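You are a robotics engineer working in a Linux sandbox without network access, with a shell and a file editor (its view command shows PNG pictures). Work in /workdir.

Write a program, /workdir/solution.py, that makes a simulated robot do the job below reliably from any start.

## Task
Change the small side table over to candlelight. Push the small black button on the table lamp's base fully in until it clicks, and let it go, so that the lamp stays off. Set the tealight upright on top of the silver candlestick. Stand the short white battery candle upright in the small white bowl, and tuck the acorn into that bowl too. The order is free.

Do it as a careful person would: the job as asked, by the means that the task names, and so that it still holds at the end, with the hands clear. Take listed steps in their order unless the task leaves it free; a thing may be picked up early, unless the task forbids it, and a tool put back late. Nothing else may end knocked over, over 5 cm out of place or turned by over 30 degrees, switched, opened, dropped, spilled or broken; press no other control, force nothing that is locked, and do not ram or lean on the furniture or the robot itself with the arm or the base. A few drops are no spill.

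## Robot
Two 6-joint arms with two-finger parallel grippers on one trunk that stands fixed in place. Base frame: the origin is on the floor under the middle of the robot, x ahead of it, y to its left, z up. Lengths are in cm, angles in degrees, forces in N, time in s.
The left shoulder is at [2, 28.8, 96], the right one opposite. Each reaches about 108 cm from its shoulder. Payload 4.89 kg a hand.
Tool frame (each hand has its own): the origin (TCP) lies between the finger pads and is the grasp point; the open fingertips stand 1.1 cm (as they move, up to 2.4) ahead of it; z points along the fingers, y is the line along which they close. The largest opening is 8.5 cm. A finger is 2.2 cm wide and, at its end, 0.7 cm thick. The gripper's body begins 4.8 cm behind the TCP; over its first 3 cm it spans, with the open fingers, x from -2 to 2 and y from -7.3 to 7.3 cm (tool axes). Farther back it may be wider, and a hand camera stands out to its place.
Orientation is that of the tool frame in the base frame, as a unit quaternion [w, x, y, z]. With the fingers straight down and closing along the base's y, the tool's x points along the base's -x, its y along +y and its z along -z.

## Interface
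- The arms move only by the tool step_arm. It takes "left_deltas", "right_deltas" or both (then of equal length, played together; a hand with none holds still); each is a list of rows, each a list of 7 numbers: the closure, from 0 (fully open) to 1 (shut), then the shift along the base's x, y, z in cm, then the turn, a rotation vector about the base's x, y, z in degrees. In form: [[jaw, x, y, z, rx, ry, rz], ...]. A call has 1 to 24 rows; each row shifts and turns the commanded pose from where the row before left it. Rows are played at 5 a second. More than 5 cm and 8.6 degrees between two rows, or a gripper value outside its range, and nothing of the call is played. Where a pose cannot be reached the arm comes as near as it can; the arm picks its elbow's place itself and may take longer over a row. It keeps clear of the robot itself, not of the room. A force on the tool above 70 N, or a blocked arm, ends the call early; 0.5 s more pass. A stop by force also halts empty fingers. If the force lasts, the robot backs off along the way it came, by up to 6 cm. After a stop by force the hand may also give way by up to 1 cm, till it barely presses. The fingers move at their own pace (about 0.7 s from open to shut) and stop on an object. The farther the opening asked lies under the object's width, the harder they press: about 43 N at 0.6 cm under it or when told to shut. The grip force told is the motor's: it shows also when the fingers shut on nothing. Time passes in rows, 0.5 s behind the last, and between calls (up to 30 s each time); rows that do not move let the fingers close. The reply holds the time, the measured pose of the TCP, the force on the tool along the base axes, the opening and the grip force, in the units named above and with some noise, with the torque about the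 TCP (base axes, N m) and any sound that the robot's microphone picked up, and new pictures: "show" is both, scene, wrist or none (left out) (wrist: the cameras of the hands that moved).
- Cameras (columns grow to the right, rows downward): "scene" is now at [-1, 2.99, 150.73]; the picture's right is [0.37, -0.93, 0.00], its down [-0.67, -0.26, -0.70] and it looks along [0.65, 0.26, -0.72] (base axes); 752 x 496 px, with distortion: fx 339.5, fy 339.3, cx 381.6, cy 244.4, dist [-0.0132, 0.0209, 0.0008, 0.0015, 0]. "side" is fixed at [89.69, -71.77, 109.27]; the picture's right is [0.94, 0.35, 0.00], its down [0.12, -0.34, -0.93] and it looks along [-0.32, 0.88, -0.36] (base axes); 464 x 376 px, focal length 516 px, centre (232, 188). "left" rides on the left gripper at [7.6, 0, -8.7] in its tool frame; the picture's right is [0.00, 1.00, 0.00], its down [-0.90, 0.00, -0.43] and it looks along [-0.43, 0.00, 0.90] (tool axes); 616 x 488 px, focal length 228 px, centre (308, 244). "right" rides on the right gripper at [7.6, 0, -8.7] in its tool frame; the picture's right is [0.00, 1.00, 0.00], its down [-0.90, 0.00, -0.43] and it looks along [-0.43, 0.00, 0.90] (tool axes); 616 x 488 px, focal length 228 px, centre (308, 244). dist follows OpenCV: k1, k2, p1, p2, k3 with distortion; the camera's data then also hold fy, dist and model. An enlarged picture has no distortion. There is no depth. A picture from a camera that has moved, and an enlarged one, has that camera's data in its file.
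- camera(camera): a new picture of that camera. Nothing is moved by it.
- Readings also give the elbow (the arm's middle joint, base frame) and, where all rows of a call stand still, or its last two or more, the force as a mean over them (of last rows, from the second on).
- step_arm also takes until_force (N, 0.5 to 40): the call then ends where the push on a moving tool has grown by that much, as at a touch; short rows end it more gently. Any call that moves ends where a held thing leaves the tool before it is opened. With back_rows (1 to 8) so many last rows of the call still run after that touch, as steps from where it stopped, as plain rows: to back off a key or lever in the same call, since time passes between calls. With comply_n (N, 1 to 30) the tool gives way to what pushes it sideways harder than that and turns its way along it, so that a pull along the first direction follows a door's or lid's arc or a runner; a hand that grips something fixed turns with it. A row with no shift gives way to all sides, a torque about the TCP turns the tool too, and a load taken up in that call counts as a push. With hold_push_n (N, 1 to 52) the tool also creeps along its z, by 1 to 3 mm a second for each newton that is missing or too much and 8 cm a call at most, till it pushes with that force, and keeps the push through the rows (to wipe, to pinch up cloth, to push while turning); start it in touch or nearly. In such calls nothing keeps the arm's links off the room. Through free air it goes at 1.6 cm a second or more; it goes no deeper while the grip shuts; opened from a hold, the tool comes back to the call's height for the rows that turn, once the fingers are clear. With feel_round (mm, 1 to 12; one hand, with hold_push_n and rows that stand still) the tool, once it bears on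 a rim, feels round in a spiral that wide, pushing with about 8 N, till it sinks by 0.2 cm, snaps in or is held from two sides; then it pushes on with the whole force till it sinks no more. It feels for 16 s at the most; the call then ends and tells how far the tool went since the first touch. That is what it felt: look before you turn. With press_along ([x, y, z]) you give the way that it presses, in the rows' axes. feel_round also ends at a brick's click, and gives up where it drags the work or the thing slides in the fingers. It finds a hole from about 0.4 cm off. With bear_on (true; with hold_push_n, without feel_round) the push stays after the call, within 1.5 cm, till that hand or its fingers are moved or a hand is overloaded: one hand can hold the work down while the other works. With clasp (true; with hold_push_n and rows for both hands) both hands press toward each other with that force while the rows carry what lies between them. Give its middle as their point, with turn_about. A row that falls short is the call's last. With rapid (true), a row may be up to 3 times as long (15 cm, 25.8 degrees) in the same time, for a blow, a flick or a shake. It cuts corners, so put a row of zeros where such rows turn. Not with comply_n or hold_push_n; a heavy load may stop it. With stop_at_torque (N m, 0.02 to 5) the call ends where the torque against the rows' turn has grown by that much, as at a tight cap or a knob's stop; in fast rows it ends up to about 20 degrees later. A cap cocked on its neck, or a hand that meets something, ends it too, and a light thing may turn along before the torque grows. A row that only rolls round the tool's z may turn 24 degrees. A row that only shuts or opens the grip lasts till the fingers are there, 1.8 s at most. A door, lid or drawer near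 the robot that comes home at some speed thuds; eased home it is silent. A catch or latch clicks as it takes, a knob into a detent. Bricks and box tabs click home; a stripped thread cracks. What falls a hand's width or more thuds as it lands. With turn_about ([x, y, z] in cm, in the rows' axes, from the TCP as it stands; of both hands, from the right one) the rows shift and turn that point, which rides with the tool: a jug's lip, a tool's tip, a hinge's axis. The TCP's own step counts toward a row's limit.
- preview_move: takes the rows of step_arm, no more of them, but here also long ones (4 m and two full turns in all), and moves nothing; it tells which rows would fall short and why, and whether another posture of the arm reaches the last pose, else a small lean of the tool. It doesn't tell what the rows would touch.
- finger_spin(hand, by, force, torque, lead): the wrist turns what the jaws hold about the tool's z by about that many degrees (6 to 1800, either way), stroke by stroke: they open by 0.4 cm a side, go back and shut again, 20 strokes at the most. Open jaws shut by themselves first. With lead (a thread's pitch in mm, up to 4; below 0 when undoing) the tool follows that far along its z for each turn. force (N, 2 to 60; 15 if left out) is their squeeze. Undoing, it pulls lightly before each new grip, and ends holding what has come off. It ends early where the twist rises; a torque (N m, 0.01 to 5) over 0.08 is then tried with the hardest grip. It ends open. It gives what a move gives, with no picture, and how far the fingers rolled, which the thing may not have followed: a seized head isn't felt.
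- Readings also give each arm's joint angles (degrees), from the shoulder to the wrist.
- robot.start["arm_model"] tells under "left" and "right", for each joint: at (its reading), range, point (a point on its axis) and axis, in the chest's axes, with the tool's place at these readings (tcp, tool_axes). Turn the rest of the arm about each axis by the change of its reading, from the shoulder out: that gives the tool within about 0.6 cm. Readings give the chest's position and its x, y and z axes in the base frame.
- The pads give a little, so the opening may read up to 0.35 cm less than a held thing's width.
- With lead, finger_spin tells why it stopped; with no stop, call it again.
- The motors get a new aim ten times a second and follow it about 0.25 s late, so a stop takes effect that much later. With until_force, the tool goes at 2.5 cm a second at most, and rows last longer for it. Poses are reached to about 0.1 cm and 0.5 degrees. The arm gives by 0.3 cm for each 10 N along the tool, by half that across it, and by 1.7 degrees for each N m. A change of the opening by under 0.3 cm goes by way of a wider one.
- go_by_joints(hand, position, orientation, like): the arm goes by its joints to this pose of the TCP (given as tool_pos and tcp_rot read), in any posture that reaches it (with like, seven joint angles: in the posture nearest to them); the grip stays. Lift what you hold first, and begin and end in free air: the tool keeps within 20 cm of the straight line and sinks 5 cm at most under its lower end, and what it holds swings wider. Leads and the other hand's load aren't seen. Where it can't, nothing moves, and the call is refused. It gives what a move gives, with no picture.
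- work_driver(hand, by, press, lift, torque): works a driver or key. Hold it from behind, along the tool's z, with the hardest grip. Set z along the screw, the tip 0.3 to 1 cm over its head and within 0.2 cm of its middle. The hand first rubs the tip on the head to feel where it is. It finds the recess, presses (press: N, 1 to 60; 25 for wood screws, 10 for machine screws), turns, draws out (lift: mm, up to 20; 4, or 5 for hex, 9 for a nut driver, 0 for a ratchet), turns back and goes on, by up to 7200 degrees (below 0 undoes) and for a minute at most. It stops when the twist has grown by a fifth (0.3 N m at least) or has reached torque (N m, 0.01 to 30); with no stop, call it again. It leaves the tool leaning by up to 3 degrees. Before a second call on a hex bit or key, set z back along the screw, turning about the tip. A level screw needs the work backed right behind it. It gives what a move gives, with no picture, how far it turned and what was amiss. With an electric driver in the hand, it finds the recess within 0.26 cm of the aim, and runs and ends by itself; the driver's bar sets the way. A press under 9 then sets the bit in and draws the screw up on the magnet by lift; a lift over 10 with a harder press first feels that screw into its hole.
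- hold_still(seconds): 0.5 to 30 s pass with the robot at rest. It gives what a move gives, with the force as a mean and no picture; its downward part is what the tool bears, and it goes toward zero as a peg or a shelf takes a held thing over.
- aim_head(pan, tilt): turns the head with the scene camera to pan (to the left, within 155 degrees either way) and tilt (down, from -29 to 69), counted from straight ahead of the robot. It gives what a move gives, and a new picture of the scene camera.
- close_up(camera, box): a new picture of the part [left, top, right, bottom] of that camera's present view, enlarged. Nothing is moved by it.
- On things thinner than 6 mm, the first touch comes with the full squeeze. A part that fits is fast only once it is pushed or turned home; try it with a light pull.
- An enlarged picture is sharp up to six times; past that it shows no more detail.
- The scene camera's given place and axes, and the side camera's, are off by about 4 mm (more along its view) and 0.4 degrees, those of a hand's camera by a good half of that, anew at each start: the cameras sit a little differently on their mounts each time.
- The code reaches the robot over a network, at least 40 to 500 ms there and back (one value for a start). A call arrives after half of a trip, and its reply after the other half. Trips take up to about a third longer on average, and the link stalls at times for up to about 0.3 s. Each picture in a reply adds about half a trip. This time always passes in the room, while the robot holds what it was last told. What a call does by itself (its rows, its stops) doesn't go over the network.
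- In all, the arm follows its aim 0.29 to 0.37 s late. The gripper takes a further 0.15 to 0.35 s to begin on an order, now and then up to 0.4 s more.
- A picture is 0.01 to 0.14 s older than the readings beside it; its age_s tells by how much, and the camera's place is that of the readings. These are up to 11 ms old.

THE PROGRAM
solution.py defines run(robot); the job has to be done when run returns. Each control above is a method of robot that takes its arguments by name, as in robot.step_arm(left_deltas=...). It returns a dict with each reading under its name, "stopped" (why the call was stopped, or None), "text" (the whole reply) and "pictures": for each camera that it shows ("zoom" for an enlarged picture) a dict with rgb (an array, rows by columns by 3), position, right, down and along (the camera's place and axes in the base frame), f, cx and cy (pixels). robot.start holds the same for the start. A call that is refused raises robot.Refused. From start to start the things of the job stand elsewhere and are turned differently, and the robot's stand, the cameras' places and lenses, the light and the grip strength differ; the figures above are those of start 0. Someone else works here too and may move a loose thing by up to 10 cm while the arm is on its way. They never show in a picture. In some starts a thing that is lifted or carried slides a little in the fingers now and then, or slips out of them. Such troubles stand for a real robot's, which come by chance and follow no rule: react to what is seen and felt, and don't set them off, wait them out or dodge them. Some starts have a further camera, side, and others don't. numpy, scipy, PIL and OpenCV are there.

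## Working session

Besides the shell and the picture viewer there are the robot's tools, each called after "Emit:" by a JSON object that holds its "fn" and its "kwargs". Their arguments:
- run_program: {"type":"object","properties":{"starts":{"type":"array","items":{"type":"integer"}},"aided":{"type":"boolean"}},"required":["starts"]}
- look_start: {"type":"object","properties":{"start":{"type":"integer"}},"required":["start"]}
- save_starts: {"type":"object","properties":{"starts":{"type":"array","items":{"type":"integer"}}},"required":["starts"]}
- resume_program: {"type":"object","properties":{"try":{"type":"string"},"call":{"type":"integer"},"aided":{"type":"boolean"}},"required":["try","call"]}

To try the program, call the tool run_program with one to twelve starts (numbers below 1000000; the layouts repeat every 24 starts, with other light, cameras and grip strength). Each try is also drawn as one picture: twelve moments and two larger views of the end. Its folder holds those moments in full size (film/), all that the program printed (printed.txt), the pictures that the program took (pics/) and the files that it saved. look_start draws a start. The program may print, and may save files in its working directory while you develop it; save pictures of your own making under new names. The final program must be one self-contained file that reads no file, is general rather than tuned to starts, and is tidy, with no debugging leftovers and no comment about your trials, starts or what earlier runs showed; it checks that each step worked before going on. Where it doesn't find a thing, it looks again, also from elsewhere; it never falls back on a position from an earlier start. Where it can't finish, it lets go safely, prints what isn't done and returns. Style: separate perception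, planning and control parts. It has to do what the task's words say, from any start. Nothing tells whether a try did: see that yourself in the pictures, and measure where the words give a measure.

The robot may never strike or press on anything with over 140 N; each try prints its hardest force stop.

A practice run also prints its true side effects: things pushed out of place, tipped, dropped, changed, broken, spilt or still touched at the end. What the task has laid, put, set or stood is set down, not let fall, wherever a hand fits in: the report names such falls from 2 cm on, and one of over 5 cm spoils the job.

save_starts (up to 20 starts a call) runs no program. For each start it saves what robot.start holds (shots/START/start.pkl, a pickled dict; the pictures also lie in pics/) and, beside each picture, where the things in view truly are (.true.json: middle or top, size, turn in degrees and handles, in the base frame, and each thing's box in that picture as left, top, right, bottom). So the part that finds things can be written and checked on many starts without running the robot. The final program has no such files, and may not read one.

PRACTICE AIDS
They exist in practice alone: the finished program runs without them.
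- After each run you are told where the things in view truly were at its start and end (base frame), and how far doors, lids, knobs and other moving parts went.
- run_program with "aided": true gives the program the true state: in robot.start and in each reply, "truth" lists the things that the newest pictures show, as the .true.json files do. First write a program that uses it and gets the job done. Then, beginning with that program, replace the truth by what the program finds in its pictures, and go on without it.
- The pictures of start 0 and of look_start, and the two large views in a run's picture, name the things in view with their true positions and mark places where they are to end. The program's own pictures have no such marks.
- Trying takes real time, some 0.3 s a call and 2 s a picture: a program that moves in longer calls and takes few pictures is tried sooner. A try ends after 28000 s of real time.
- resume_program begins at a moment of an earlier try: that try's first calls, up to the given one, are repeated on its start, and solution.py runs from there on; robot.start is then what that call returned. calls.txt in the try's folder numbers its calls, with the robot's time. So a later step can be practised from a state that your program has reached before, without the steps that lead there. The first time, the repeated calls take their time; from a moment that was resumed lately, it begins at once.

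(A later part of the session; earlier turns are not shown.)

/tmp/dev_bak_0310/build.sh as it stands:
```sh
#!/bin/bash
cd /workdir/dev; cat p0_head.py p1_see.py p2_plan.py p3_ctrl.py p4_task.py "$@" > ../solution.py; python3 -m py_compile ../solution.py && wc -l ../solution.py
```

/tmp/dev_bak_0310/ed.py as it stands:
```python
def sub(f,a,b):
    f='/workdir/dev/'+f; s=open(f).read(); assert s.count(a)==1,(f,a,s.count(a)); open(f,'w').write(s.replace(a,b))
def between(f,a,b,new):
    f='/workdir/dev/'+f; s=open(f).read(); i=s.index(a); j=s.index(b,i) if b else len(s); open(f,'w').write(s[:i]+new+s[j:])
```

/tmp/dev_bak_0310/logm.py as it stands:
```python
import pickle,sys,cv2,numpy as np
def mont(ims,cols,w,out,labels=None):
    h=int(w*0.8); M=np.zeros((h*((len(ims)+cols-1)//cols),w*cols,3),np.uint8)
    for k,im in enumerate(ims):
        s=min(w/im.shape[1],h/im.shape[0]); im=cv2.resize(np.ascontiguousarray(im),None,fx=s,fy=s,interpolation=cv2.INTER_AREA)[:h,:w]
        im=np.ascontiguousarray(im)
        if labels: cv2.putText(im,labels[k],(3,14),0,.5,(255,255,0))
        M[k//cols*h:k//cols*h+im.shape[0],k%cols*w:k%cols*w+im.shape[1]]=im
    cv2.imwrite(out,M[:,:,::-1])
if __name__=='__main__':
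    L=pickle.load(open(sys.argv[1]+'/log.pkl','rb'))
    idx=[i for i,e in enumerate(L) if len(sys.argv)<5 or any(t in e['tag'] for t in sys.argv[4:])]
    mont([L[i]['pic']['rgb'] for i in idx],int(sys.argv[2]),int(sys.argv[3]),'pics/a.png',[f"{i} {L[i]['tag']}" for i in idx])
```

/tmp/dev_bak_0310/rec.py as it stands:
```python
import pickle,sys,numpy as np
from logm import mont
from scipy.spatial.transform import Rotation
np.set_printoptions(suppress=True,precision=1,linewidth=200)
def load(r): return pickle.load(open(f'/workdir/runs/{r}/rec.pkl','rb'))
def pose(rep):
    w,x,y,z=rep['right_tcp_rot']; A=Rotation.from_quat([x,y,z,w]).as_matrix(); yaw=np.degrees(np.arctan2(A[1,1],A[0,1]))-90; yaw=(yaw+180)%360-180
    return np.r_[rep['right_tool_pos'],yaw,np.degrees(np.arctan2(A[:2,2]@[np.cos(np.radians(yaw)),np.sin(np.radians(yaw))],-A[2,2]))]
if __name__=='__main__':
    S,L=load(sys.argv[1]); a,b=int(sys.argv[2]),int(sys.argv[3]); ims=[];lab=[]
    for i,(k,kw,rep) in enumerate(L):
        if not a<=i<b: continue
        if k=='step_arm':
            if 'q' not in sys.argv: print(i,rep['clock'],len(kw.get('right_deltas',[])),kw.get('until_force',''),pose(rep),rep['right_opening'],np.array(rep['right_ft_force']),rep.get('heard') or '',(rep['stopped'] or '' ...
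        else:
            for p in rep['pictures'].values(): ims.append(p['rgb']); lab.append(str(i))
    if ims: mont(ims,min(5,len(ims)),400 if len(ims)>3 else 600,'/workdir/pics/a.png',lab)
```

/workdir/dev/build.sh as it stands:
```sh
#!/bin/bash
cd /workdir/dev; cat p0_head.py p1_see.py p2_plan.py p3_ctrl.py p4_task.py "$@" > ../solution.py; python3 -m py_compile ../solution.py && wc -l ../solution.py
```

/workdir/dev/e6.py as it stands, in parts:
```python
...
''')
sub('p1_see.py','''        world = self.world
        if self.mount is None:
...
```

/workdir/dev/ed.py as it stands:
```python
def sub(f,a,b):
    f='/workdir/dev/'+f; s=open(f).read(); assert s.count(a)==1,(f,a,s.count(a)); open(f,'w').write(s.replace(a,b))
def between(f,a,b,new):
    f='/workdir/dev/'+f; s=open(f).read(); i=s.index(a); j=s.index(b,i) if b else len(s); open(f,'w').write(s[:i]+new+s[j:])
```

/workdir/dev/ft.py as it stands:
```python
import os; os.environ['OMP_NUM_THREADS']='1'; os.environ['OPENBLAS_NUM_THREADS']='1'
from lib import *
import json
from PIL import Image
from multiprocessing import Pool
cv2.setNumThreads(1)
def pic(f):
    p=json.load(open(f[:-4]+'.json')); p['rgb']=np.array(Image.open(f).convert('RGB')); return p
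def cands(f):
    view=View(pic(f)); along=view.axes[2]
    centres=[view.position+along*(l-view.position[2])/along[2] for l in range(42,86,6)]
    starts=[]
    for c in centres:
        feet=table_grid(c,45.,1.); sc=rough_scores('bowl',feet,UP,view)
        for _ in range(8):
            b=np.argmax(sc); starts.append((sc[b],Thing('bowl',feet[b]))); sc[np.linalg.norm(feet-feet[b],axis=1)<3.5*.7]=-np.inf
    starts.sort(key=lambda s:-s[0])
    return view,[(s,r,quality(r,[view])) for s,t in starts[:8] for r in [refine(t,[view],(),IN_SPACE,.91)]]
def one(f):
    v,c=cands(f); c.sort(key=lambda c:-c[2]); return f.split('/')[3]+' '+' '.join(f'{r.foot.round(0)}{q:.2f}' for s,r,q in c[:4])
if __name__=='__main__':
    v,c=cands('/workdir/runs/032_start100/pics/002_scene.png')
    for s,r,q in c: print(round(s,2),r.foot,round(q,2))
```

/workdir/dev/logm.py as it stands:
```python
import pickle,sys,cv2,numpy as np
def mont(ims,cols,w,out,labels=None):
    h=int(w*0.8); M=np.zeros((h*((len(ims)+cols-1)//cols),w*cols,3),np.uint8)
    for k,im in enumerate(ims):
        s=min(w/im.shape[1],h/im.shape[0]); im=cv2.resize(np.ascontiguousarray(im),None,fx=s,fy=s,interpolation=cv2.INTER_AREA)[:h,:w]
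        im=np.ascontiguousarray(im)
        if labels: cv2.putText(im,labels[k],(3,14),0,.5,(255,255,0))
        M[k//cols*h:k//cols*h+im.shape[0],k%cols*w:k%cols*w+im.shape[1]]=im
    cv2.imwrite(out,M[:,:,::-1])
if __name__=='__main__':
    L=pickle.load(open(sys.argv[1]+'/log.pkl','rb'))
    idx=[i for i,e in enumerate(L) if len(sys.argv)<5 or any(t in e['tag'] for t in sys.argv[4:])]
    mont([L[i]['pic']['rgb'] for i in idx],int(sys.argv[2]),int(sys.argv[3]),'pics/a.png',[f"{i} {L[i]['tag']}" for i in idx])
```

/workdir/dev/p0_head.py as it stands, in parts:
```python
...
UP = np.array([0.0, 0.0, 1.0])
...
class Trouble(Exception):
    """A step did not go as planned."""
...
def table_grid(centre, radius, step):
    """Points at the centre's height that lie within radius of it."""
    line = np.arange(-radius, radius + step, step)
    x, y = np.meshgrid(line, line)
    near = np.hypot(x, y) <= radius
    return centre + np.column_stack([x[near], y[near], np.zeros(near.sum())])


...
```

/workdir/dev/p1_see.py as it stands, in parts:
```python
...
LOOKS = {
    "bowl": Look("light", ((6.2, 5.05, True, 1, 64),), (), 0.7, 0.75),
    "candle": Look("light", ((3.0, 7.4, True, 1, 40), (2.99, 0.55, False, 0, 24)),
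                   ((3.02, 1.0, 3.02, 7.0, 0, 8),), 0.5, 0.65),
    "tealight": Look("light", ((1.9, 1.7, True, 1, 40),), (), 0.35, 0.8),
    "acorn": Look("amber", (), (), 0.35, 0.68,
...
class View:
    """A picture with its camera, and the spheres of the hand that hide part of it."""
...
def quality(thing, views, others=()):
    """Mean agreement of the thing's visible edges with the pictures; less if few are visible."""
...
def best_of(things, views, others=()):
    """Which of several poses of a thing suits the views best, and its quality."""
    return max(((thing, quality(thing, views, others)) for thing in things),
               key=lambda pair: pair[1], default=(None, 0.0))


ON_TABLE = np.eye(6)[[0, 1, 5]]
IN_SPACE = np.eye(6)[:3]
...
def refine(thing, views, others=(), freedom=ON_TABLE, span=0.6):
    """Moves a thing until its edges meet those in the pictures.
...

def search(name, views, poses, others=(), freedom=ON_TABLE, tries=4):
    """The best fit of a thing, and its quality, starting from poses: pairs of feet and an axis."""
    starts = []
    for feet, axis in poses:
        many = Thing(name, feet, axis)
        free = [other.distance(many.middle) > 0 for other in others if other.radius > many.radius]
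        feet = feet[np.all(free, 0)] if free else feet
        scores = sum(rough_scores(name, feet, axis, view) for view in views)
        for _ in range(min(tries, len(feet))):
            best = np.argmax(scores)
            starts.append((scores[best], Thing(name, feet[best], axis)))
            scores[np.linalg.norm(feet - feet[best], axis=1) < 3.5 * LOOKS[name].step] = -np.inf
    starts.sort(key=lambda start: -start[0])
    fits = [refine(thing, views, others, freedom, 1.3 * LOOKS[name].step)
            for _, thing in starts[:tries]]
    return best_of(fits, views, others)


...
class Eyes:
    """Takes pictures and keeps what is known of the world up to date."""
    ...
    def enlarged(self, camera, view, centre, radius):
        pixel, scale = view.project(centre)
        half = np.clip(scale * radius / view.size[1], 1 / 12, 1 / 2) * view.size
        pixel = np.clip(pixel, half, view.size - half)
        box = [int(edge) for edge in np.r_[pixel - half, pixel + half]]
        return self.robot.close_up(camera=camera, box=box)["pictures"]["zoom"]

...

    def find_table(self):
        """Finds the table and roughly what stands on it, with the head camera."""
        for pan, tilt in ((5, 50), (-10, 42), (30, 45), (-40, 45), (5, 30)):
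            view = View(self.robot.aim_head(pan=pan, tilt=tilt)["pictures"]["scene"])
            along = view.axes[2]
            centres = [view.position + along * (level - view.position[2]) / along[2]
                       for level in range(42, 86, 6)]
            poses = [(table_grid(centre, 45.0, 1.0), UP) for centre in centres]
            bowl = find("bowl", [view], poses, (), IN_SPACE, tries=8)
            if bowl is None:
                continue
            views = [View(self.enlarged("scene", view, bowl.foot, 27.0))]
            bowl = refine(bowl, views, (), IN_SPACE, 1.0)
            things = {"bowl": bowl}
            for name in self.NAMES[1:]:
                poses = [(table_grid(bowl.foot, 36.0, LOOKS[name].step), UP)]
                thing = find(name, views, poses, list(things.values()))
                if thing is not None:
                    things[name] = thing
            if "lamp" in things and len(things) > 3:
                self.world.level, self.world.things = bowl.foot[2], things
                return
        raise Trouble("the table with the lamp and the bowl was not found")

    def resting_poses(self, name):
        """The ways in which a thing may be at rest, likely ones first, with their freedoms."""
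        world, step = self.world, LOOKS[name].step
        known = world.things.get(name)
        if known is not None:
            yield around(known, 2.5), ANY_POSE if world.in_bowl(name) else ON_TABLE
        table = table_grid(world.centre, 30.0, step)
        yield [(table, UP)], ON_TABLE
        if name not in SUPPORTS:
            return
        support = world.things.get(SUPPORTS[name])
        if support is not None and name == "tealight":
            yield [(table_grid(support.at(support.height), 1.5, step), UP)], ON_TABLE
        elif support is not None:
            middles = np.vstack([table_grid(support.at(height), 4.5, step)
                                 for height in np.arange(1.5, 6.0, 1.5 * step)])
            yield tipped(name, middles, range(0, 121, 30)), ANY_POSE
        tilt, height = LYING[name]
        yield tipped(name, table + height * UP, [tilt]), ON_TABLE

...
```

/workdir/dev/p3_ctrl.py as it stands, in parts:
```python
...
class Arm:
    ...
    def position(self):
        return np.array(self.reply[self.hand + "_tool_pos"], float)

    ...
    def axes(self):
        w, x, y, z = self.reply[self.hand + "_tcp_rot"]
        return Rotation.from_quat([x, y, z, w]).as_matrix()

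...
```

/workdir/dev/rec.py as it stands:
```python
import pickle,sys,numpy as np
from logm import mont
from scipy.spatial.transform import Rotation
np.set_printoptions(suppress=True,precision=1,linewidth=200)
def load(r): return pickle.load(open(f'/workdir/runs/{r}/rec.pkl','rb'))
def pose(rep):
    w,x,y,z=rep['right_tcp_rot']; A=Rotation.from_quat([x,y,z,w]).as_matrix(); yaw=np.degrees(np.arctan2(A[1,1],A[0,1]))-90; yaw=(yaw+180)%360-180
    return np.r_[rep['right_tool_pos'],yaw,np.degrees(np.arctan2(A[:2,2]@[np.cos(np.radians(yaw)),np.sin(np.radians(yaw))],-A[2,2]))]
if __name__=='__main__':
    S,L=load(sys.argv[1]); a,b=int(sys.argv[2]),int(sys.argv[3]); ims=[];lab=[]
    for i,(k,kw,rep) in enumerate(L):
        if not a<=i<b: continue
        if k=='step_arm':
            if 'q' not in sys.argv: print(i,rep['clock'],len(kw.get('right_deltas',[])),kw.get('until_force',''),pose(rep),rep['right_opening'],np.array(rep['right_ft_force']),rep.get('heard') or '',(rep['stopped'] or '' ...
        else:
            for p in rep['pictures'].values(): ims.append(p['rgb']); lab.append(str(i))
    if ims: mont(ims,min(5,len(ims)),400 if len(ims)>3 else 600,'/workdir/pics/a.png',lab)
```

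```bash
cd /workdir/dev; cat > /tmp/e.py <<'EOF'
import sys; sys.path.insert(0,'/workdir/dev')
from ed import *
sub('p1_see.py','''def search(name, views, poses, others=(), freedom=ON_TABLE, tries=4):
    """The best fit of a thing, and its quality, starting from poses: pairs of feet and an axis."""
''','''def candidates(name, views, poses, others=(), freedom=ON_TABLE, tries=4):
    """Fits of a thing that start from the most promising poses: pairs of feet and an axis."""
''')
sub('p1_see.py','''    fits = [refine(thing, views, others, freedom, 1.3 * LOOKS[name].step)
            for _, thing in starts[:tries]]
    return best_of(fits, views, others)
''','''    return [refine(thing, views, others, freedom, 1.3 * LOOKS[name].step)
            for _, thing in starts[:tries]]


def search(name, views, poses, others=(), freedom=ON_TABLE, tries=4):
    """The best of the candidates, and its quality."""
    return best_of(candidates(name, views, poses, others, freedom, tries), views, others)
''')
between('p1_see.py','    def find_table(self):','    def resting_poses(','''    def possible_bowls(self, view):
        """Everything at about a table's height that has the outline of the bowl in a head view."""
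        along = view.axes[2]
        centres = [view.position + along * (level - view.position[2]) / along[2]
                   for level in range(42, 86, 6)]
        poses = [(table_grid(centre, 45.0, 1.0), UP) for centre in centres]
        bowls = []
        for bowl in candidates("bowl", [view], poses, (), IN_SPACE, tries=8):
            distinct = all(np.linalg.norm(bowl.foot - other.foot) > 2.0 for other in bowls)
            if distinct and quality(bowl, [view]) > LOOKS["bowl"].sure:
                bowls.append(bowl)
        return bowls

    def table_round(self, view, bowl):
        """The things that stand level with a supposed bowl, and the sum of their qualities."""
        views = [View(self.enlarged("scene", view, bowl.foot, 27.0))]
        bowl = refine(bowl, views, (), IN_SPACE, 1.0)
        things, total = {"bowl": bowl}, quality(bowl, views)
        for name in self.NAMES[1:]:
            poses = [(table_grid(bowl.foot, 36.0, LOOKS[name].step), UP)]
            thing, fit = search(name, views, poses, list(things.values()))
            if fit > LOOKS[name].sure:
                things[name], total = thing, total + fit
        return things, total

    def find_table(self):
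        """Finds the table and roughly what stands on it, with the head camera."""
        for pan, tilt in ((5, 50), (-10, 42), (30, 45), (-40, 45), (5, 30)):
            view = View(self.robot.aim_head(pan=pan, tilt=tilt)["pictures"]["scene"])
            tables = [self.table_round(view, bowl) for bowl in self.possible_bowls(view)]
            things, _ = max(tables, key=lambda table: table[1], default=({}, 0.0))
            if "lamp" in things and len(things) > 3:
                self.world.level, self.world.things = things["bowl"].foot[2], things
                return
        raise Trouble("the table with the lamp and the bowl was not found")

''')
EOF
python3 /tmp/e.py
cat > ft3.py <<'EOF'
from ft import *
def one3(d):
    v=View(pic(d+'/pics/002_scene.png')); z=pic(d+'/pics/003_zoom.png')
    E=Eyes.__new__(Eyes); E.enlarged=lambda *a: z
    out=[]
    for b in E.possible_bowls(v):
        th,tot=E.table_round(v,b); out.append((tot,th['bowl'].foot[2],b.foot[2],len(th),'lamp' in th))
    out.sort(key=lambda o:-o[0])
    return d.split('/')[3]+' '+' | '.join(f'{t:.2f} z{z:.1f}(from {z0:.0f}) n{n}{"L" if l else ""}' for t,z,z0,n,l in out)
if __name__=='__main__':
    ds=sorted(glob.glob('/workdir/runs/03[012]_*')+glob.glob('/workdir/runs/02[469]_*'))
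    with Pool(2) as p:
        for s in p.imap(one3,ds): print(s,flush=True)
EOF
timeout 570 python3 ft3.py > /tmp/ft3.txt; wc -l /tmp/ft3.txt; grep '|' /tmp/ft3.txt; grep -v '|' /tmp/ft3.txt | sort -k2 -n | head -5
```

```text
70 /tmp/ft3.txt
024_start47 5.31 z61.9(from 64) n6L | 0.70 z21.8(from 27) n1
024_start49 5.28 z60.6(from 61) n6L | 5.28 z60.6(from 59) n6L
024_start50 5.21 z60.7(from 62) n6L | 5.21 z60.7(from 58) n6L
026_start54 5.15 z59.9(from 61) n6L | 5.15 z59.9(from 57) n6L
026_start55 5.15 z60.9(from 63) n6L | 1.40 z20.4(from 28) n2
026_start58 5.32 z61.4(from 63) n6L | 5.32 z61.4(from 55) n6L
026_start59 5.28 z60.1(from 56) n6L | 5.28 z60.1(from 62) n6L
029_start69 5.15 z62.2(from 64) n6L | 1.05 z31.8(from 37) n2
029_start70 5.22 z60.8(from 55) n6L | 5.22 z60.8(from 62) n6L
029_start72 5.28 z61.4(from 54) n6L | 5.28 z61.4(from 63) n6L
029_start73 5.24 z59.8(from 61) n6L | 5.23 z59.8(from 57) n6L
029_start74 5.34 z60.5(from 62) n6L | 5.34 z60.5(from 57) n6L
029_start76 5.20 z61.8(from 64) n6L | 1.39 z21.9(from 29) n2
030_start80 5.14 z61.7(from 64) n6L | 1.43 z21.5(from 26) n2
030_start82 5.32 z61.4(from 62) n6L | 5.32 z61.4(from 56) n6L
030_start87 5.36 z61.0(from 58) n6L | 5.36 z61.0(from 66) n6L | 5.36 z61.0(from 61) n6L
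030_start89 5.30 z60.7(from 54) n6L | 5.30 z60.7(from 62) n6L
031_start2411 5.25 z61.2(from 63) n6L | 5.25 z61.2(from 55) n6L | 1.75 z34.4(from 35) n3L
031_start3812 5.31 z61.3(from 63) n6L | 5.31 z61.3(from 69) n6L
031_start8015 5.27 z59.7(from 63) n6L | 5.27 z59.7(from 61) n6L
031_start9416 5.31 z60.3(from 61) n6L | 5.31 z60.3(from 57) n6L
032_start100 5.03 z60.3(from 62) n6L | 0.65 z19.6(from 27) n1
032_start240018 5.21 z60.7(from 65) n6L | 5.21 z60.7(from 61) n6L
032_start960004 5.14 z60.6(from 56) n6L | 5.14 z60.6(from 62) n6L
032_start97 5.35 z60.6(from 67) n6L | 5.35 z60.6(from 61) n6L
032_start99 5.22 z61.4(from 64) n6L | 0.68 z21.9(from 33) n1
032_start720021 4.22 z60.7(from 62) n5L
030_start88 4.36 z60.5(from 62) n5L
029_start77 5.02 z62.6(from 64) n6L
030_start79 5.07 z61.0(from 63) n6L
026_start64 5.10 z61.3(from 62) n6L
```

```bash
cd /workdir/dev; ./build.sh; awk 'length>100' ../solution.py; cp ../solution.py v033.py
```

```text
1577 ../solution.py
```

Emit:
{"fn": "run_program", "kwargs": {"starts": [120,121,122,123,124,125,126,127,128,129,130,131]}}

```text
start 120: the program ran to its end; ended at 213 s after 89 calls; force stops 0; side effects: none; picture: runs/033_start120/film.png
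truly, at the start (base frame, cm): table lamp switch middle [76.9, 19.4, 64.3], slid to -0.0 (shut 0.0, open 0.3); tealight middle [76.8, -6.7, 61.8], turned 154.0 degrees; candlestick middle [64.0, 10.5, 68.0], turned 0.0 degrees; short battery candle middle [84.0, -5.0, 65.9], turned 0.0 degrees; acorn bowl top [65.0, -2.0, 61.4], turned 0.0 degrees; acorn middle [76.0, -0.8, 62.5], turned 89.0 degrees; small bowl middle [65.0, -2.0, 63.5], turned 0.0 degrees; table lamp middle [74.1, 24.0, 94.3], turned 0.0 degrees
truly, at the end (base frame, cm): table lamp switch middle [76.9, 19.4, 64.3], slid to -0.0 (shut 0.0, open 0.3); tealight middle [64.0, 10.5, 75.8], turned 125.0 degrees; candlestick middle [64.0, 10.5, 68.0], turned 0.0 degrees; short battery candle middle [64.5, -1.7, 66.3], turned -2.0 degrees; acorn bowl top [65.0, -2.1, 61.4], turned -2.0 degrees; acorn middle [67.1, -4.8, 63.8], turned 75.0 degrees; small bowl middle [65.0, -2.1, 63.5], turned -2.0 degrees; table lamp middle [74.1, 24.0, 94.3], turned 0.0 degrees
truly, parts that move: table lamp switch slides from 0 (shut) to 3 (open) mm: -0 at the start, -0 to 2.8 on the way, -0 at the end
The job is done.

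start 121: the program ran to its end; ended at 221 s after 83 calls; force stops 0; side effects: none; picture: runs/033_start121/film.png
truly, at the start (base frame, cm): table lamp switch middle [76.9, 19.4, 64.3], slid to -0.0 (shut 0.0, open 0.3); tealight middle [76.2, -2.9, 61.8], turned 105.0 degrees; candlestick middle [64.0, 10.5, 68.0], turned 0.0 degrees; short battery candle middle [84.0, -5.0, 65.9], turned 0.0 degrees; acorn bowl top [65.0, -2.0, 61.4], turned 0.0 degrees; acorn middle [82.0, 3.0, 62.5], turned 0.0 degrees; small bowl middle [65.0, -2.0, 63.5], turned 0.0 degrees; table lamp middle [74.1, 24.0, 94.3], turned 0.0 degrees
truly, at the end (base frame, cm): table lamp switch middle [76.9, 19.4, 64.3], slid to -0.0 (shut 0.0, open 0.3); tealight middle [64.1, 10.4, 75.8], turned 45.0 degrees; candlestick middle [64.0, 10.5, 68.0], turned 0.0 degrees; short battery candle middle [64.6, -1.8, 66.3], turned 0.0 degrees; acorn bowl top [65.0, -2.0, 61.4], turned 0.0 degrees; acorn middle [67.4, -4.6, 64.0], turned 25.0 degrees; small bowl middle [65.0, -2.0, 63.5], turned 0.0 degrees; table lamp middle [74.1, 24.0, 94.3], turned 0.0 degrees
truly, parts that move: table lamp switch slides from 0 (shut) to 3 (open) mm: -0 at the start, -0 to 2.8 on the way, -0 at the end
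The job is done.

start 122: the program ran to its end; ended at 219 s after 89 calls; force stops 0; side effects: none; picture: runs/033_start122/film.png
truly, at the start (base frame, cm): table lamp switch middle [76.9, 19.4, 64.3], slid to -0.0 (shut 0.0, open 0.3); tealight middle [76.5, -1.7, 61.8], turned 65.0 degrees; candlestick middle [64.0, 10.5, 68.0], turned 0.0 degrees; short battery candle middle [84.0, -5.0, 65.9], turned 0.0 degrees; acorn bowl top [65.0, -2.0, 61.4], turned 0.0 degrees; acorn middle [82.0, 3.0, 62.5], turned 0.0 degrees; small bowl middle [65.0, -2.0, 63.5], turned 0.0 degrees; table lamp middle [74.1, 24.0, 94.3], turned 0.0 degrees
truly, at the end (base frame, cm): table lamp switch middle [76.9, 19.4, 64.3], slid to -0.0 (shut 0.0, open 0.3); tealight middle [64.0, 10.4, 75.8], turned 6.0 degrees; candlestick middle [64.0, 10.5, 68.0], turned 0.0 degrees; short battery candle middle [64.3, -1.7, 66.3], turned -1.0 degrees; acorn bowl top [64.9, -1.9, 61.4], turned 0.0 degrees; acorn middle [67.1, -4.5, 63.8], turned 20.0 degrees; small bowl middle [64.9, -1.9, 63.5], turned 0.0 degrees; table lamp middle [74.1, 24.0, 94.3], turned 0.0 degrees
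truly, parts that move: table lamp switch slides from 0 (shut) to 3 (open) mm: -0 at the start, -0 to 2.8 on the way, -0 at the end
The job is done.

start 123: the program ran to its end; ended at 211 s after 82 calls; force stops 0; side effects: none; picture: runs/033_start123/film.png
truly, at the start (base frame, cm): table lamp switch middle [76.9, 19.4, 64.3], slid to -0.0 (shut 0.0, open 0.3); tealight middle [76.1, -4.8, 61.8], turned 149.0 degrees; candlestick middle [64.0, 10.5, 68.0], turned 0.0 degrees; short battery candle middle [84.0, -5.9, 65.9], turned 159.0 degrees; acorn bowl top [65.0, -2.0, 61.4], turned 0.0 degrees; acorn middle [82.0, 3.0, 62.5], turned 0.0 degrees; small bowl middle [65.0, -2.0, 63.5], turned 0.0 degrees; table lamp middle [74.1, 24.0, 94.3], turned 0.0 degrees
truly, at the end (base frame, cm): table lamp switch middle [76.9, 19.4, 64.3], slid to -0.0 (shut 0.0, open 0.3); tealight middle [63.9, 10.4, 75.8], turned 98.0 degrees; candlestick middle [64.0, 10.5, 68.0], turned 0.0 degrees; short battery candle middle [64.4, -1.6, 66.3], turned 159.0 degrees; acorn bowl top [65.0, -2.0, 61.4], turned 0.0 degrees; acorn middle [67.6, -4.2, 63.9], turned 11.0 degrees; small bowl middle [65.0, -2.0, 63.5], turned 0.0 degrees; table lamp middle [74.1, 24.0, 94.3], turned 0.0 degrees
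truly, parts that move: table lamp switch slides from 0 (shut) to 3 (open) mm: -0 at the start, -0 to 2.8 on the way, -0 at the end
The job is done.

start 124: the program ran to its end; ended at 230 s after 87 calls; force stops 0; side effects: none; picture: runs/033_start124/film.png
truly, at the start (base frame, cm): table lamp switch middle [76.9, 19.4, 64.3], slid to -0.0 (shut 0.0, open 0.3); tealight middle [75.5, -1.6, 61.8], turned -142.0 degrees; candlestick middle [64.0, 10.5, 68.0], turned 0.0 degrees; short battery candle middle [84.0, -5.0, 65.9], turned 0.0 degrees; acorn bowl top [65.0, -2.0, 61.4], turned 0.0 degrees; acorn middle [82.0, 3.0, 62.5], turned 0.0 degrees; small bowl middle [65.0, -2.0, 63.5], turned 0.0 degrees; table lamp middle [74.1, 24.0, 94.3], turned 0.0 degrees
truly, at the end (base frame, cm): table lamp switch middle [76.9, 19.4, 64.3], slid to -0.0 (shut 0.0, open 0.3); tealight middle [63.9, 10.4, 75.8], turned 138.0 degrees; candlestick middle [64.0, 10.5, 68.0], turned 0.0 degrees; short battery candle middle [64.4, -1.8, 66.3], turned -1.0 degrees; acorn middle [67.3, -4.6, 63.9], turned 16.0 degrees; small bowl middle [65.0, -2.1, 63.5], turned -1.0 degrees; table lamp middle [74.1, 24.0, 94.3], turned 0.0 degrees
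truly, parts that move: table lamp switch slides from 0 (shut) to 3 (open) mm: -0 at the start, -0 to 2.8 on the way, -0 at the end
The job is done.

start 125: the program ran to its end; ended at 203 s after 90 calls; force stops 0; side effects: none; picture: runs/033_start125/film.png
truly, at the start (base frame, cm): table lamp switch middle [76.9, 19.4, 64.3], slid to -0.0 (shut 0.0, open 0.3); tealight middle [75.5, -6.0, 61.8], turned 0.0 degrees; candlestick middle [64.0, 10.5, 68.0], turned 0.0 degrees; short battery candle middle [84.0, -5.0, 65.9], turned 0.0 degrees; acorn bowl top [65.0, -2.0, 61.4], turned 0.0 degrees; acorn middle [74.6, -0.5, 62.5], turned 157.0 degrees; small bowl middle [65.0, -2.0, 63.5], turned 0.0 degrees; table lamp middle [74.1, 24.0, 94.3], turned 0.0 degrees
truly, at the end (base frame, cm): table lamp switch middle [76.9, 19.4, 64.3], slid to -0.0 (shut 0.0, open 0.3); tealight middle [64.1, 10.6, 75.8], turned 2.0 degrees; candlestick middle [64.0, 10.5, 68.0], turned 0.0 degrees; short battery candle middle [64.6, -2.0, 66.3], turned -1.0 degrees; acorn bowl top [65.0, -2.3, 61.4], turned -3.0 degrees; acorn middle [67.1, -5.1, 63.9], turned 145.0 degrees; small bowl middle [65.0, -2.3, 63.5], turned -3.0 degrees; table lamp middle [74.1, 24.0, 94.3], turned 0.0 degrees
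truly, parts that move: table lamp switch slides from 0 (shut) to 3 (open) mm: -0 at the start, -0 to 2.8 on the way, -0 at the end
The job is done.

start 126: the program ran to its end; ended at 184 s after 84 calls; force stops 0; side effects: none; picture: runs/033_start126/film.png
truly, at the start (base frame, cm): table lamp switch middle [71.9, 19.4, 64.3], slid to -0.0 (shut 0.0, open 0.3); tealight middle [70.5, -6.0, 61.8], turned 0.0 degrees; candlestick middle [59.0, 10.5, 68.0], turned 0.0 degrees; short battery candle middle [78.6, -4.0, 65.9], turned 16.0 degrees; acorn bowl top [60.0, -2.0, 61.4], turned 0.0 degrees; acorn middle [69.4, -0.9, 62.5], turned 104.0 degrees; small bowl middle [60.0, -2.0, 63.5], turned 0.0 degrees; table lamp middle [69.1, 24.0, 94.3], turned 0.0 degrees
truly, at the end (base frame, cm): table lamp switch middle [71.9, 19.4, 64.3], slid to -0.0 (shut 0.0, open 0.3); tealight middle [59.0, 10.4, 75.8], turned -33.0 degrees; candlestick middle [59.0, 10.5, 68.0], turned 0.0 degrees; short battery candle middle [59.7, -1.9, 66.3], turned 18.0 degrees; acorn bowl top [60.1, -2.1, 61.4], turned 2.0 degrees; acorn middle [62.6, -4.5, 63.9], turned 91.0 degrees; small bowl middle [60.1, -2.1, 63.5], turned 2.0 degrees; table lamp middle [69.1, 24.0, 94.3], turned 0.0 degrees
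truly, parts that move: table lamp switch slides from 0 (shut) to 3 (open) mm: -0 at the start, -0 to 2.8 on the way, -0 at the end
The job is done.

start 127: the program ran to its end; ended at 200 s after 88 calls; force stops 0; side effects: none; picture: runs/033_start127/film.png
truly, at the start (base frame, cm): table lamp switch middle [76.9, 19.4, 64.3], slid to -0.0 (shut 0.0, open 0.3); tealight middle [75.6, -4.0, 61.8], turned 72.0 degrees; candlestick middle [64.0, 10.5, 68.0], turned 0.0 degrees; short battery candle middle [84.0, -5.0, 65.9], turned 0.0 degrees; acorn bowl top [65.0, -2.0, 61.4], turned 0.0 degrees; acorn middle [82.0, 3.0, 62.5], turned 0.0 degrees; small bowl middle [65.0, -2.0, 63.5], turned 0.0 degrees; table lamp middle [74.1, 24.0, 94.3], turned 0.0 degrees
truly, at the end (base frame, cm): table lamp switch middle [76.9, 19.4, 64.3], slid to -0.0 (shut 0.0, open 0.3); tealight middle [64.0, 10.5, 75.8], turned 9.0 degrees; candlestick middle [64.0, 10.5, 68.0], turned 0.0 degrees; short battery candle middle [64.6, -1.8, 66.3], turned 1.0 degrees; acorn middle [67.6, -4.3, 64.0], turned 10.0 degrees; small bowl middle [65.0, -2.0, 63.5], turned 0.0 degrees; table lamp middle [74.1, 24.0, 94.3], turned 0.0 degrees
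truly, parts that move: table lamp switch slides from 0 (shut) to 3 (open) mm: -0 at the start, -0 to 2.8 on the way, -0 at the end
The job is done.

start 128: the program ran to its end; ended at 191 s after 85 calls; force stops 0; side effects: none; picture: runs/033_start128/film.png
truly, at the start (base frame, cm): table lamp switch middle [71.9, 19.4, 64.3], slid to -0.0 (shut 0.0, open 0.3); tealight middle [70.5, -6.0, 61.8], turned 0.0 degrees; candlestick middle [59.0, 10.5, 68.0], turned 0.0 degrees; short battery candle middle [79.1, -3.7, 65.9], turned 114.0 degrees; acorn bowl top [60.0, -2.0, 61.4], turned 0.0 degrees; acorn middle [77.0, 3.0, 62.5], turned 0.0 degrees; small bowl middle [60.0, -2.0, 63.5], turned 0.0 degrees; table lamp middle [69.1, 24.0, 94.3], turned 0.0 degrees
truly, at the end (base frame, cm): table lamp switch middle [71.9, 19.4, 64.3], slid to -0.0 (shut 0.0, open 0.3); tealight middle [59.1, 10.3, 75.8], turned -50.0 degrees; candlestick middle [59.0, 10.5, 68.0], turned 0.0 degrees; short battery candle middle [59.4, -1.7, 66.3], turned 114.0 degrees; acorn bowl top [60.0, -2.0, 61.4], turned 0.0 degrees; acorn middle [62.5, -4.3, 63.9], turned 7.0 degrees; small bowl middle [60.0, -2.0, 63.5], turned 0.0 degrees; table lamp middle [69.1, 24.0, 94.3], turned 0.0 degrees
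truly, parts that move: table lamp switch slides from 0 (shut) to 3 (open) mm: -0 at the start, -0 to 2.8 on the way, -0 at the end
The job is done.

start 129: the program ran to its end; ended at 200 s after 83 calls; force stops 0; side effects: none; picture: runs/033_start129/film.png
truly, at the start (base frame, cm): table lamp switch middle [71.9, 19.4, 64.3], slid to -0.0 (shut 0.0, open 0.3); tealight middle [70.5, -6.0, 61.8], turned 0.0 degrees; candlestick middle [59.0, 10.5, 68.0], turned 0.0 degrees; short battery candle middle [79.0, -5.0, 65.9], turned 0.0 degrees; acorn bowl top [60.0, -2.0, 61.4], turned 0.0 degrees; acorn middle [70.2, -1.1, 62.5], turned 77.0 degrees; small bowl middle [60.0, -2.0, 63.5], turned 0.0 degrees; table lamp middle [69.1, 24.0, 94.3], turned 0.0 degrees
truly, at the end (base frame, cm): table lamp switch middle [71.9, 19.4, 64.3], slid to -0.0 (shut 0.0, open 0.3); tealight middle [58.9, 10.4, 75.8], turned -47.0 degrees; candlestick middle [59.0, 10.5, 68.0], turned 0.0 degrees; short battery candle middle [59.5, -1.7, 66.3], turned 1.0 degrees; acorn bowl top [60.0, -2.0, 61.4], turned 0.0 degrees; acorn middle [62.6, -4.2, 63.9], turned 76.0 degrees; small bowl middle [60.0, -2.0, 63.5], turned 0.0 degrees; table lamp middle [69.1, 24.0, 94.3], turned 0.0 degrees
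truly, parts that move: table lamp switch slides from 0 (shut) to 3 (open) mm: -0 at the start, -0 to 2.8 on the way, -0 at the end
The job is done.

start 130: the program ran to its end; ended at 214 s after 89 calls; force stops 0; side effects: none; picture: runs/033_start130/film.png
truly, at the start (base frame, cm): table lamp switch middle [71.9, 19.4, 64.3], slid to -0.0 (shut 0.0, open 0.3); tealight middle [72.2, -3.5, 61.8], turned -14.0 degrees; candlestick middle [59.0, 10.5, 68.0], turned 0.0 degrees; short battery candle middle [79.0, -5.0, 65.9], turned 0.0 degrees; acorn bowl top [60.0, -2.0, 61.4], turned 0.0 degrees; acorn middle [77.0, 3.0, 62.5], turned 0.0 degrees; small bowl middle [60.0, -2.0, 63.5], turned 0.0 degrees; table lamp middle [69.1, 24.0, 94.3], turned 0.0 degrees
truly, at the end (base frame, cm): table lamp switch middle [71.9, 19.4, 64.3], slid to -0.0 (shut 0.0, open 0.3); tealight middle [59.2, 10.5, 75.8], turned -66.0 degrees; candlestick middle [59.0, 10.5, 68.0], turned 0.0 degrees; short battery candle middle [59.5, -1.9, 66.3], turned -13.0 degrees; acorn bowl top [60.1, -2.3, 61.4], turned -4.0 degrees; acorn middle [62.5, -4.6, 63.8], turned -4.0 degrees; small bowl middle [60.1, -2.3, 63.5], turned -4.0 degrees; table lamp middle [69.1, 24.0, 94.3], turned 0.0 degrees
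truly, parts that move: table lamp switch slides from 0 (shut) to 3 (open) mm: -0 at the start, -0 to 2.9 on the way, -0 at the end
The job is done.

start 131: the program ran to its end; ended at 196 s after 86 calls; force stops 0; side effects: none; picture: runs/033_start131/film.png
truly, at the start (base frame, cm): table lamp switch middle [71.9, 19.4, 64.3], slid to -0.0 (shut 0.0, open 0.3); tealight middle [71.7, -4.4, 61.8], turned 99.0 degrees; candlestick middle [59.0, 10.5, 68.0], turned 0.0 degrees; short battery candle middle [79.0, -5.0, 65.9], turned 0.0 degrees; acorn bowl top [60.0, -2.0, 61.4], turned 0.0 degrees; acorn middle [77.0, 3.0, 62.5], turned 0.0 degrees; small bowl middle [60.0, -2.0, 63.5], turned 0.0 degrees; table lamp middle [69.1, 24.0, 94.3], turned 0.0 degrees
truly, at the end (base frame, cm): table lamp switch middle [71.9, 19.4, 64.3], slid to -0.0 (shut 0.0, open 0.3); tealight middle [58.9, 10.4, 75.8], turned 49.0 degrees; candlestick middle [59.0, 10.5, 68.0], turned 0.0 degrees; short battery candle middle [59.4, -1.7, 66.3], turned 0.0 degrees; acorn bowl top [60.0, -2.0, 61.4], turned 0.0 degrees; acorn middle [62.1, -4.7, 63.9], turned 0.0 degrees; small bowl middle [60.0, -2.0, 63.5], turned 0.0 degrees; table lamp middle [69.1, 24.0, 94.3], turned 0.0 degrees
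truly, parts that move: table lamp switch slides from 0 (shut) to 3 (open) mm: -0 at the start, -0 to 2.8 on the way, -0 at the end
The job is done.
```

```bash
cd /workdir; f=$(ls shots/*/pics/*scene.true.json | head -1); python3 -c "
import json,sys
d=json.load(open('$f'))
for t in (d if isinstance(d,list) else d.get('things',d.values())):
    if 'switch' in str(t)[:80]: print(t)
"; cd dev; python3 - <<'EOF'
from rec import *
import glob,os
for r in sorted(glob.glob('/workdir/runs/029_*')):
    S,L=load(os.path.basename(r))
    for i,(k,kw,rep) in enumerate(L):
        if k=='step_arm' and kw.get('back_rows'):
            print(os.path.basename(r),np.round(pose(rep)[:3],2),rep['right_ft_force'],rep.get('heard'),(rep['stopped'] or '')[:80])
print(rep['text'][:0]); 
k,kw,rep=[l for l in L if l[1].get('back_rows')][0]; print(rep['text'][:700])
EOF
```

```text
{'name': 'table lamp switch', 'centre': [76.9, 19.4, 64.3], 'handles': [[76.9, 19.4, 64.9]], 'moves': 'slides', 'axis': [0.0, 0.0, -1.0], 'now': -0.0, 'shut_open': [0.0, 0.3]}
029_start66 [77.  18.1 67. ] [-2.7, -0.6, 8.0] click 
029_start67 [76.8 18.  67.1] [-0.8, 1.2, 6.4] click 
029_start68 [77.2 18.5 67.1] [-1.9, -0.7, 7.4] click 
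029_start69 [77.  18.4 67. ] [-2.5, -0.9, 7.5] click 
029_start70 [77.  18.2 67.1] [-2.2, 0.2, 7.9] click 
029_start71 [72.1 18.4 67.1] [-1.5, 0.3, 6.4] click 
029_start72 [77.2 18.4 67. ] [-1.3, 0.1, 6.8] click 
029_start73 [77.  18.3 67.1] [-2.2, -0.1, 7.9] click 
029_start74 [77.2 18.3 67.1] [-3.4, -0.1, 7.4] click 
029_start75 [76.9 18.5 67.1] [-2.0, 0.6, 7.1] click 
029_start76 [77.  18.3 67. ] [-1.7, -3.1, 7.7] click 
029_start77 [77.  18.3 67. ] [1.6, 2.5, 6.1] click 

clock: 248.6
left_tool_pos: [30.07, 28.06, 91.85]
left_tcp_rot: [0.0, 0.0, 1.0, 0.0]
left_ft_force: [-0.6, -0.8, -0.4]
left_ft_torque: [-0.05, -0.02, 0.01]
left_opening: 8.52
left_grasp_force: 0.1
left_joint angles: [1.3, -29.6, 0.0, 145.1, 115.6, 90.0, 1.3]
left_elbow: [-14.9, 41.86, 133.16]
right_tool_pos: [77.01, 18.3, 67.03]
right_tcp_rot: [-0.262, 0.679, -0.623, -0.287]
right_ft_force: [1.6, 2.5, 6.1]
right_ft_torque: [0.14, -0.07, -0.01]
right_opening: 0.01
right_grasp_force: 34.1
right_joint angles: [21.5, 79.3, 0.0, 46.2, 141.7, 46.6, -66.9]
right_elbow: [44.59, -25.99, 103.76]
right joints allow a turn about the tool's z of: [240.0, -100.0]
a touch in row 17; it went on from row 22
```

```bash
cd /workdir; tail -7 runs/033_start131/calls.txt; cat > solution.py <<'EOF'
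def run(robot):
    print(robot.start['right_tool_pos'], robot.start['right_ft_force'])
    for _ in range(5):
        r = robot.step_arm(right_deltas=[[1,0,0,-0.12,0,0,0]]+[[1,0,0,0,0,0,0]]*3, show='wrist')
        print(r['right_tool_pos'], r['right_ft_force'], r.get('heard'), [t.get('now') for t in r.get('truth',[]) if 'switch' in t['name']])
        if r['right_ft_force'][2] > 25: break
    robot.step_arm(right_deltas=[[1,0,0,1,0,0,0]]*3, show='none')
EOF
```

```text
80 181.7 s step_arm
81 182.7 s step_arm
82 184.1 s step_arm
83 189.0 s step_arm
84 191.6 s step_arm
85 191.7 s camera
86 195.8 s step_arm
```

Emit:
{"fn": "resume_program", "kwargs": {"try": "033_start131", "call": 83, "aided": true}}

```text
start 131: the program ran to its end; ended at 197 s after 6 calls; force stops 0; side effects: none; picture: runs/034_start131/film.png
truly, at the start (base frame, cm): table lamp switch middle [71.9, 19.4, 64.3], slid to -0.0 (shut 0.0, open 0.3); tealight middle [71.7, -4.4, 61.8], turned 99.0 degrees; candlestick middle [59.0, 10.5, 68.0], turned 0.0 degrees; short battery candle middle [79.0, -5.0, 65.9], turned 0.0 degrees; acorn bowl top [60.0, -2.0, 61.4], turned 0.0 degrees; acorn middle [77.0, 3.0, 62.5], turned 0.0 degrees; small bowl middle [60.0, -2.0, 63.5], turned 0.0 degrees; table lamp middle [69.1, 24.0, 94.3], turned 0.0 degrees
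truly, at the end (base frame, cm): table lamp switch middle [71.9, 19.4, 64.3], slid to -0.0 (shut 0.0, open 0.3); tealight middle [59.0, 10.4, 75.8], turned 49.0 degrees; candlestick middle [59.0, 10.5, 68.0], turned 0.0 degrees; short battery candle middle [59.4, -1.7, 66.3], turned 0.0 degrees; acorn middle [62.1, -4.7, 63.9], turned 2.0 degrees; small bowl middle [60.0, -2.0, 63.5], turned 0.0 degrees; table lamp middle [69.1, 24.0, 94.3], turned 0.0 degrees; striped crock middle [68.8, 6.5, 27.9], turned 0.0 degrees
truly, parts that move: table lamp switch slides from 0 (shut) to 3 (open) mm: -0 at the start, -0 to 2.8 on the way, -0 at the end
[71.89, 18.24, 67.04] [-4.1, 1.5, 8.2]
[71.88, 18.24, 67.04] [-1.5, -1.4, 8.2] None [0.28]
[71.89, 18.24, 67.03] [-5.0, -0.8, 11.2] None [0.28]
[71.9, 18.24, 67.03] [-5.7, -2.1, 13.5] None [0.28]
[71.9, 18.24, 67.03] [-7.3, -2.1, 14.6] None [0.28]
[71.9, 18.24, 67.03] [-8.3, -1.4, 19.5] None [0.28]
```

```bash
cd /workdir/dev; ./build.sh; cmp ../solution.py ../runs/033_start120/solution.py && echo restored
```

```text
1577 ../solution.py
restored
```

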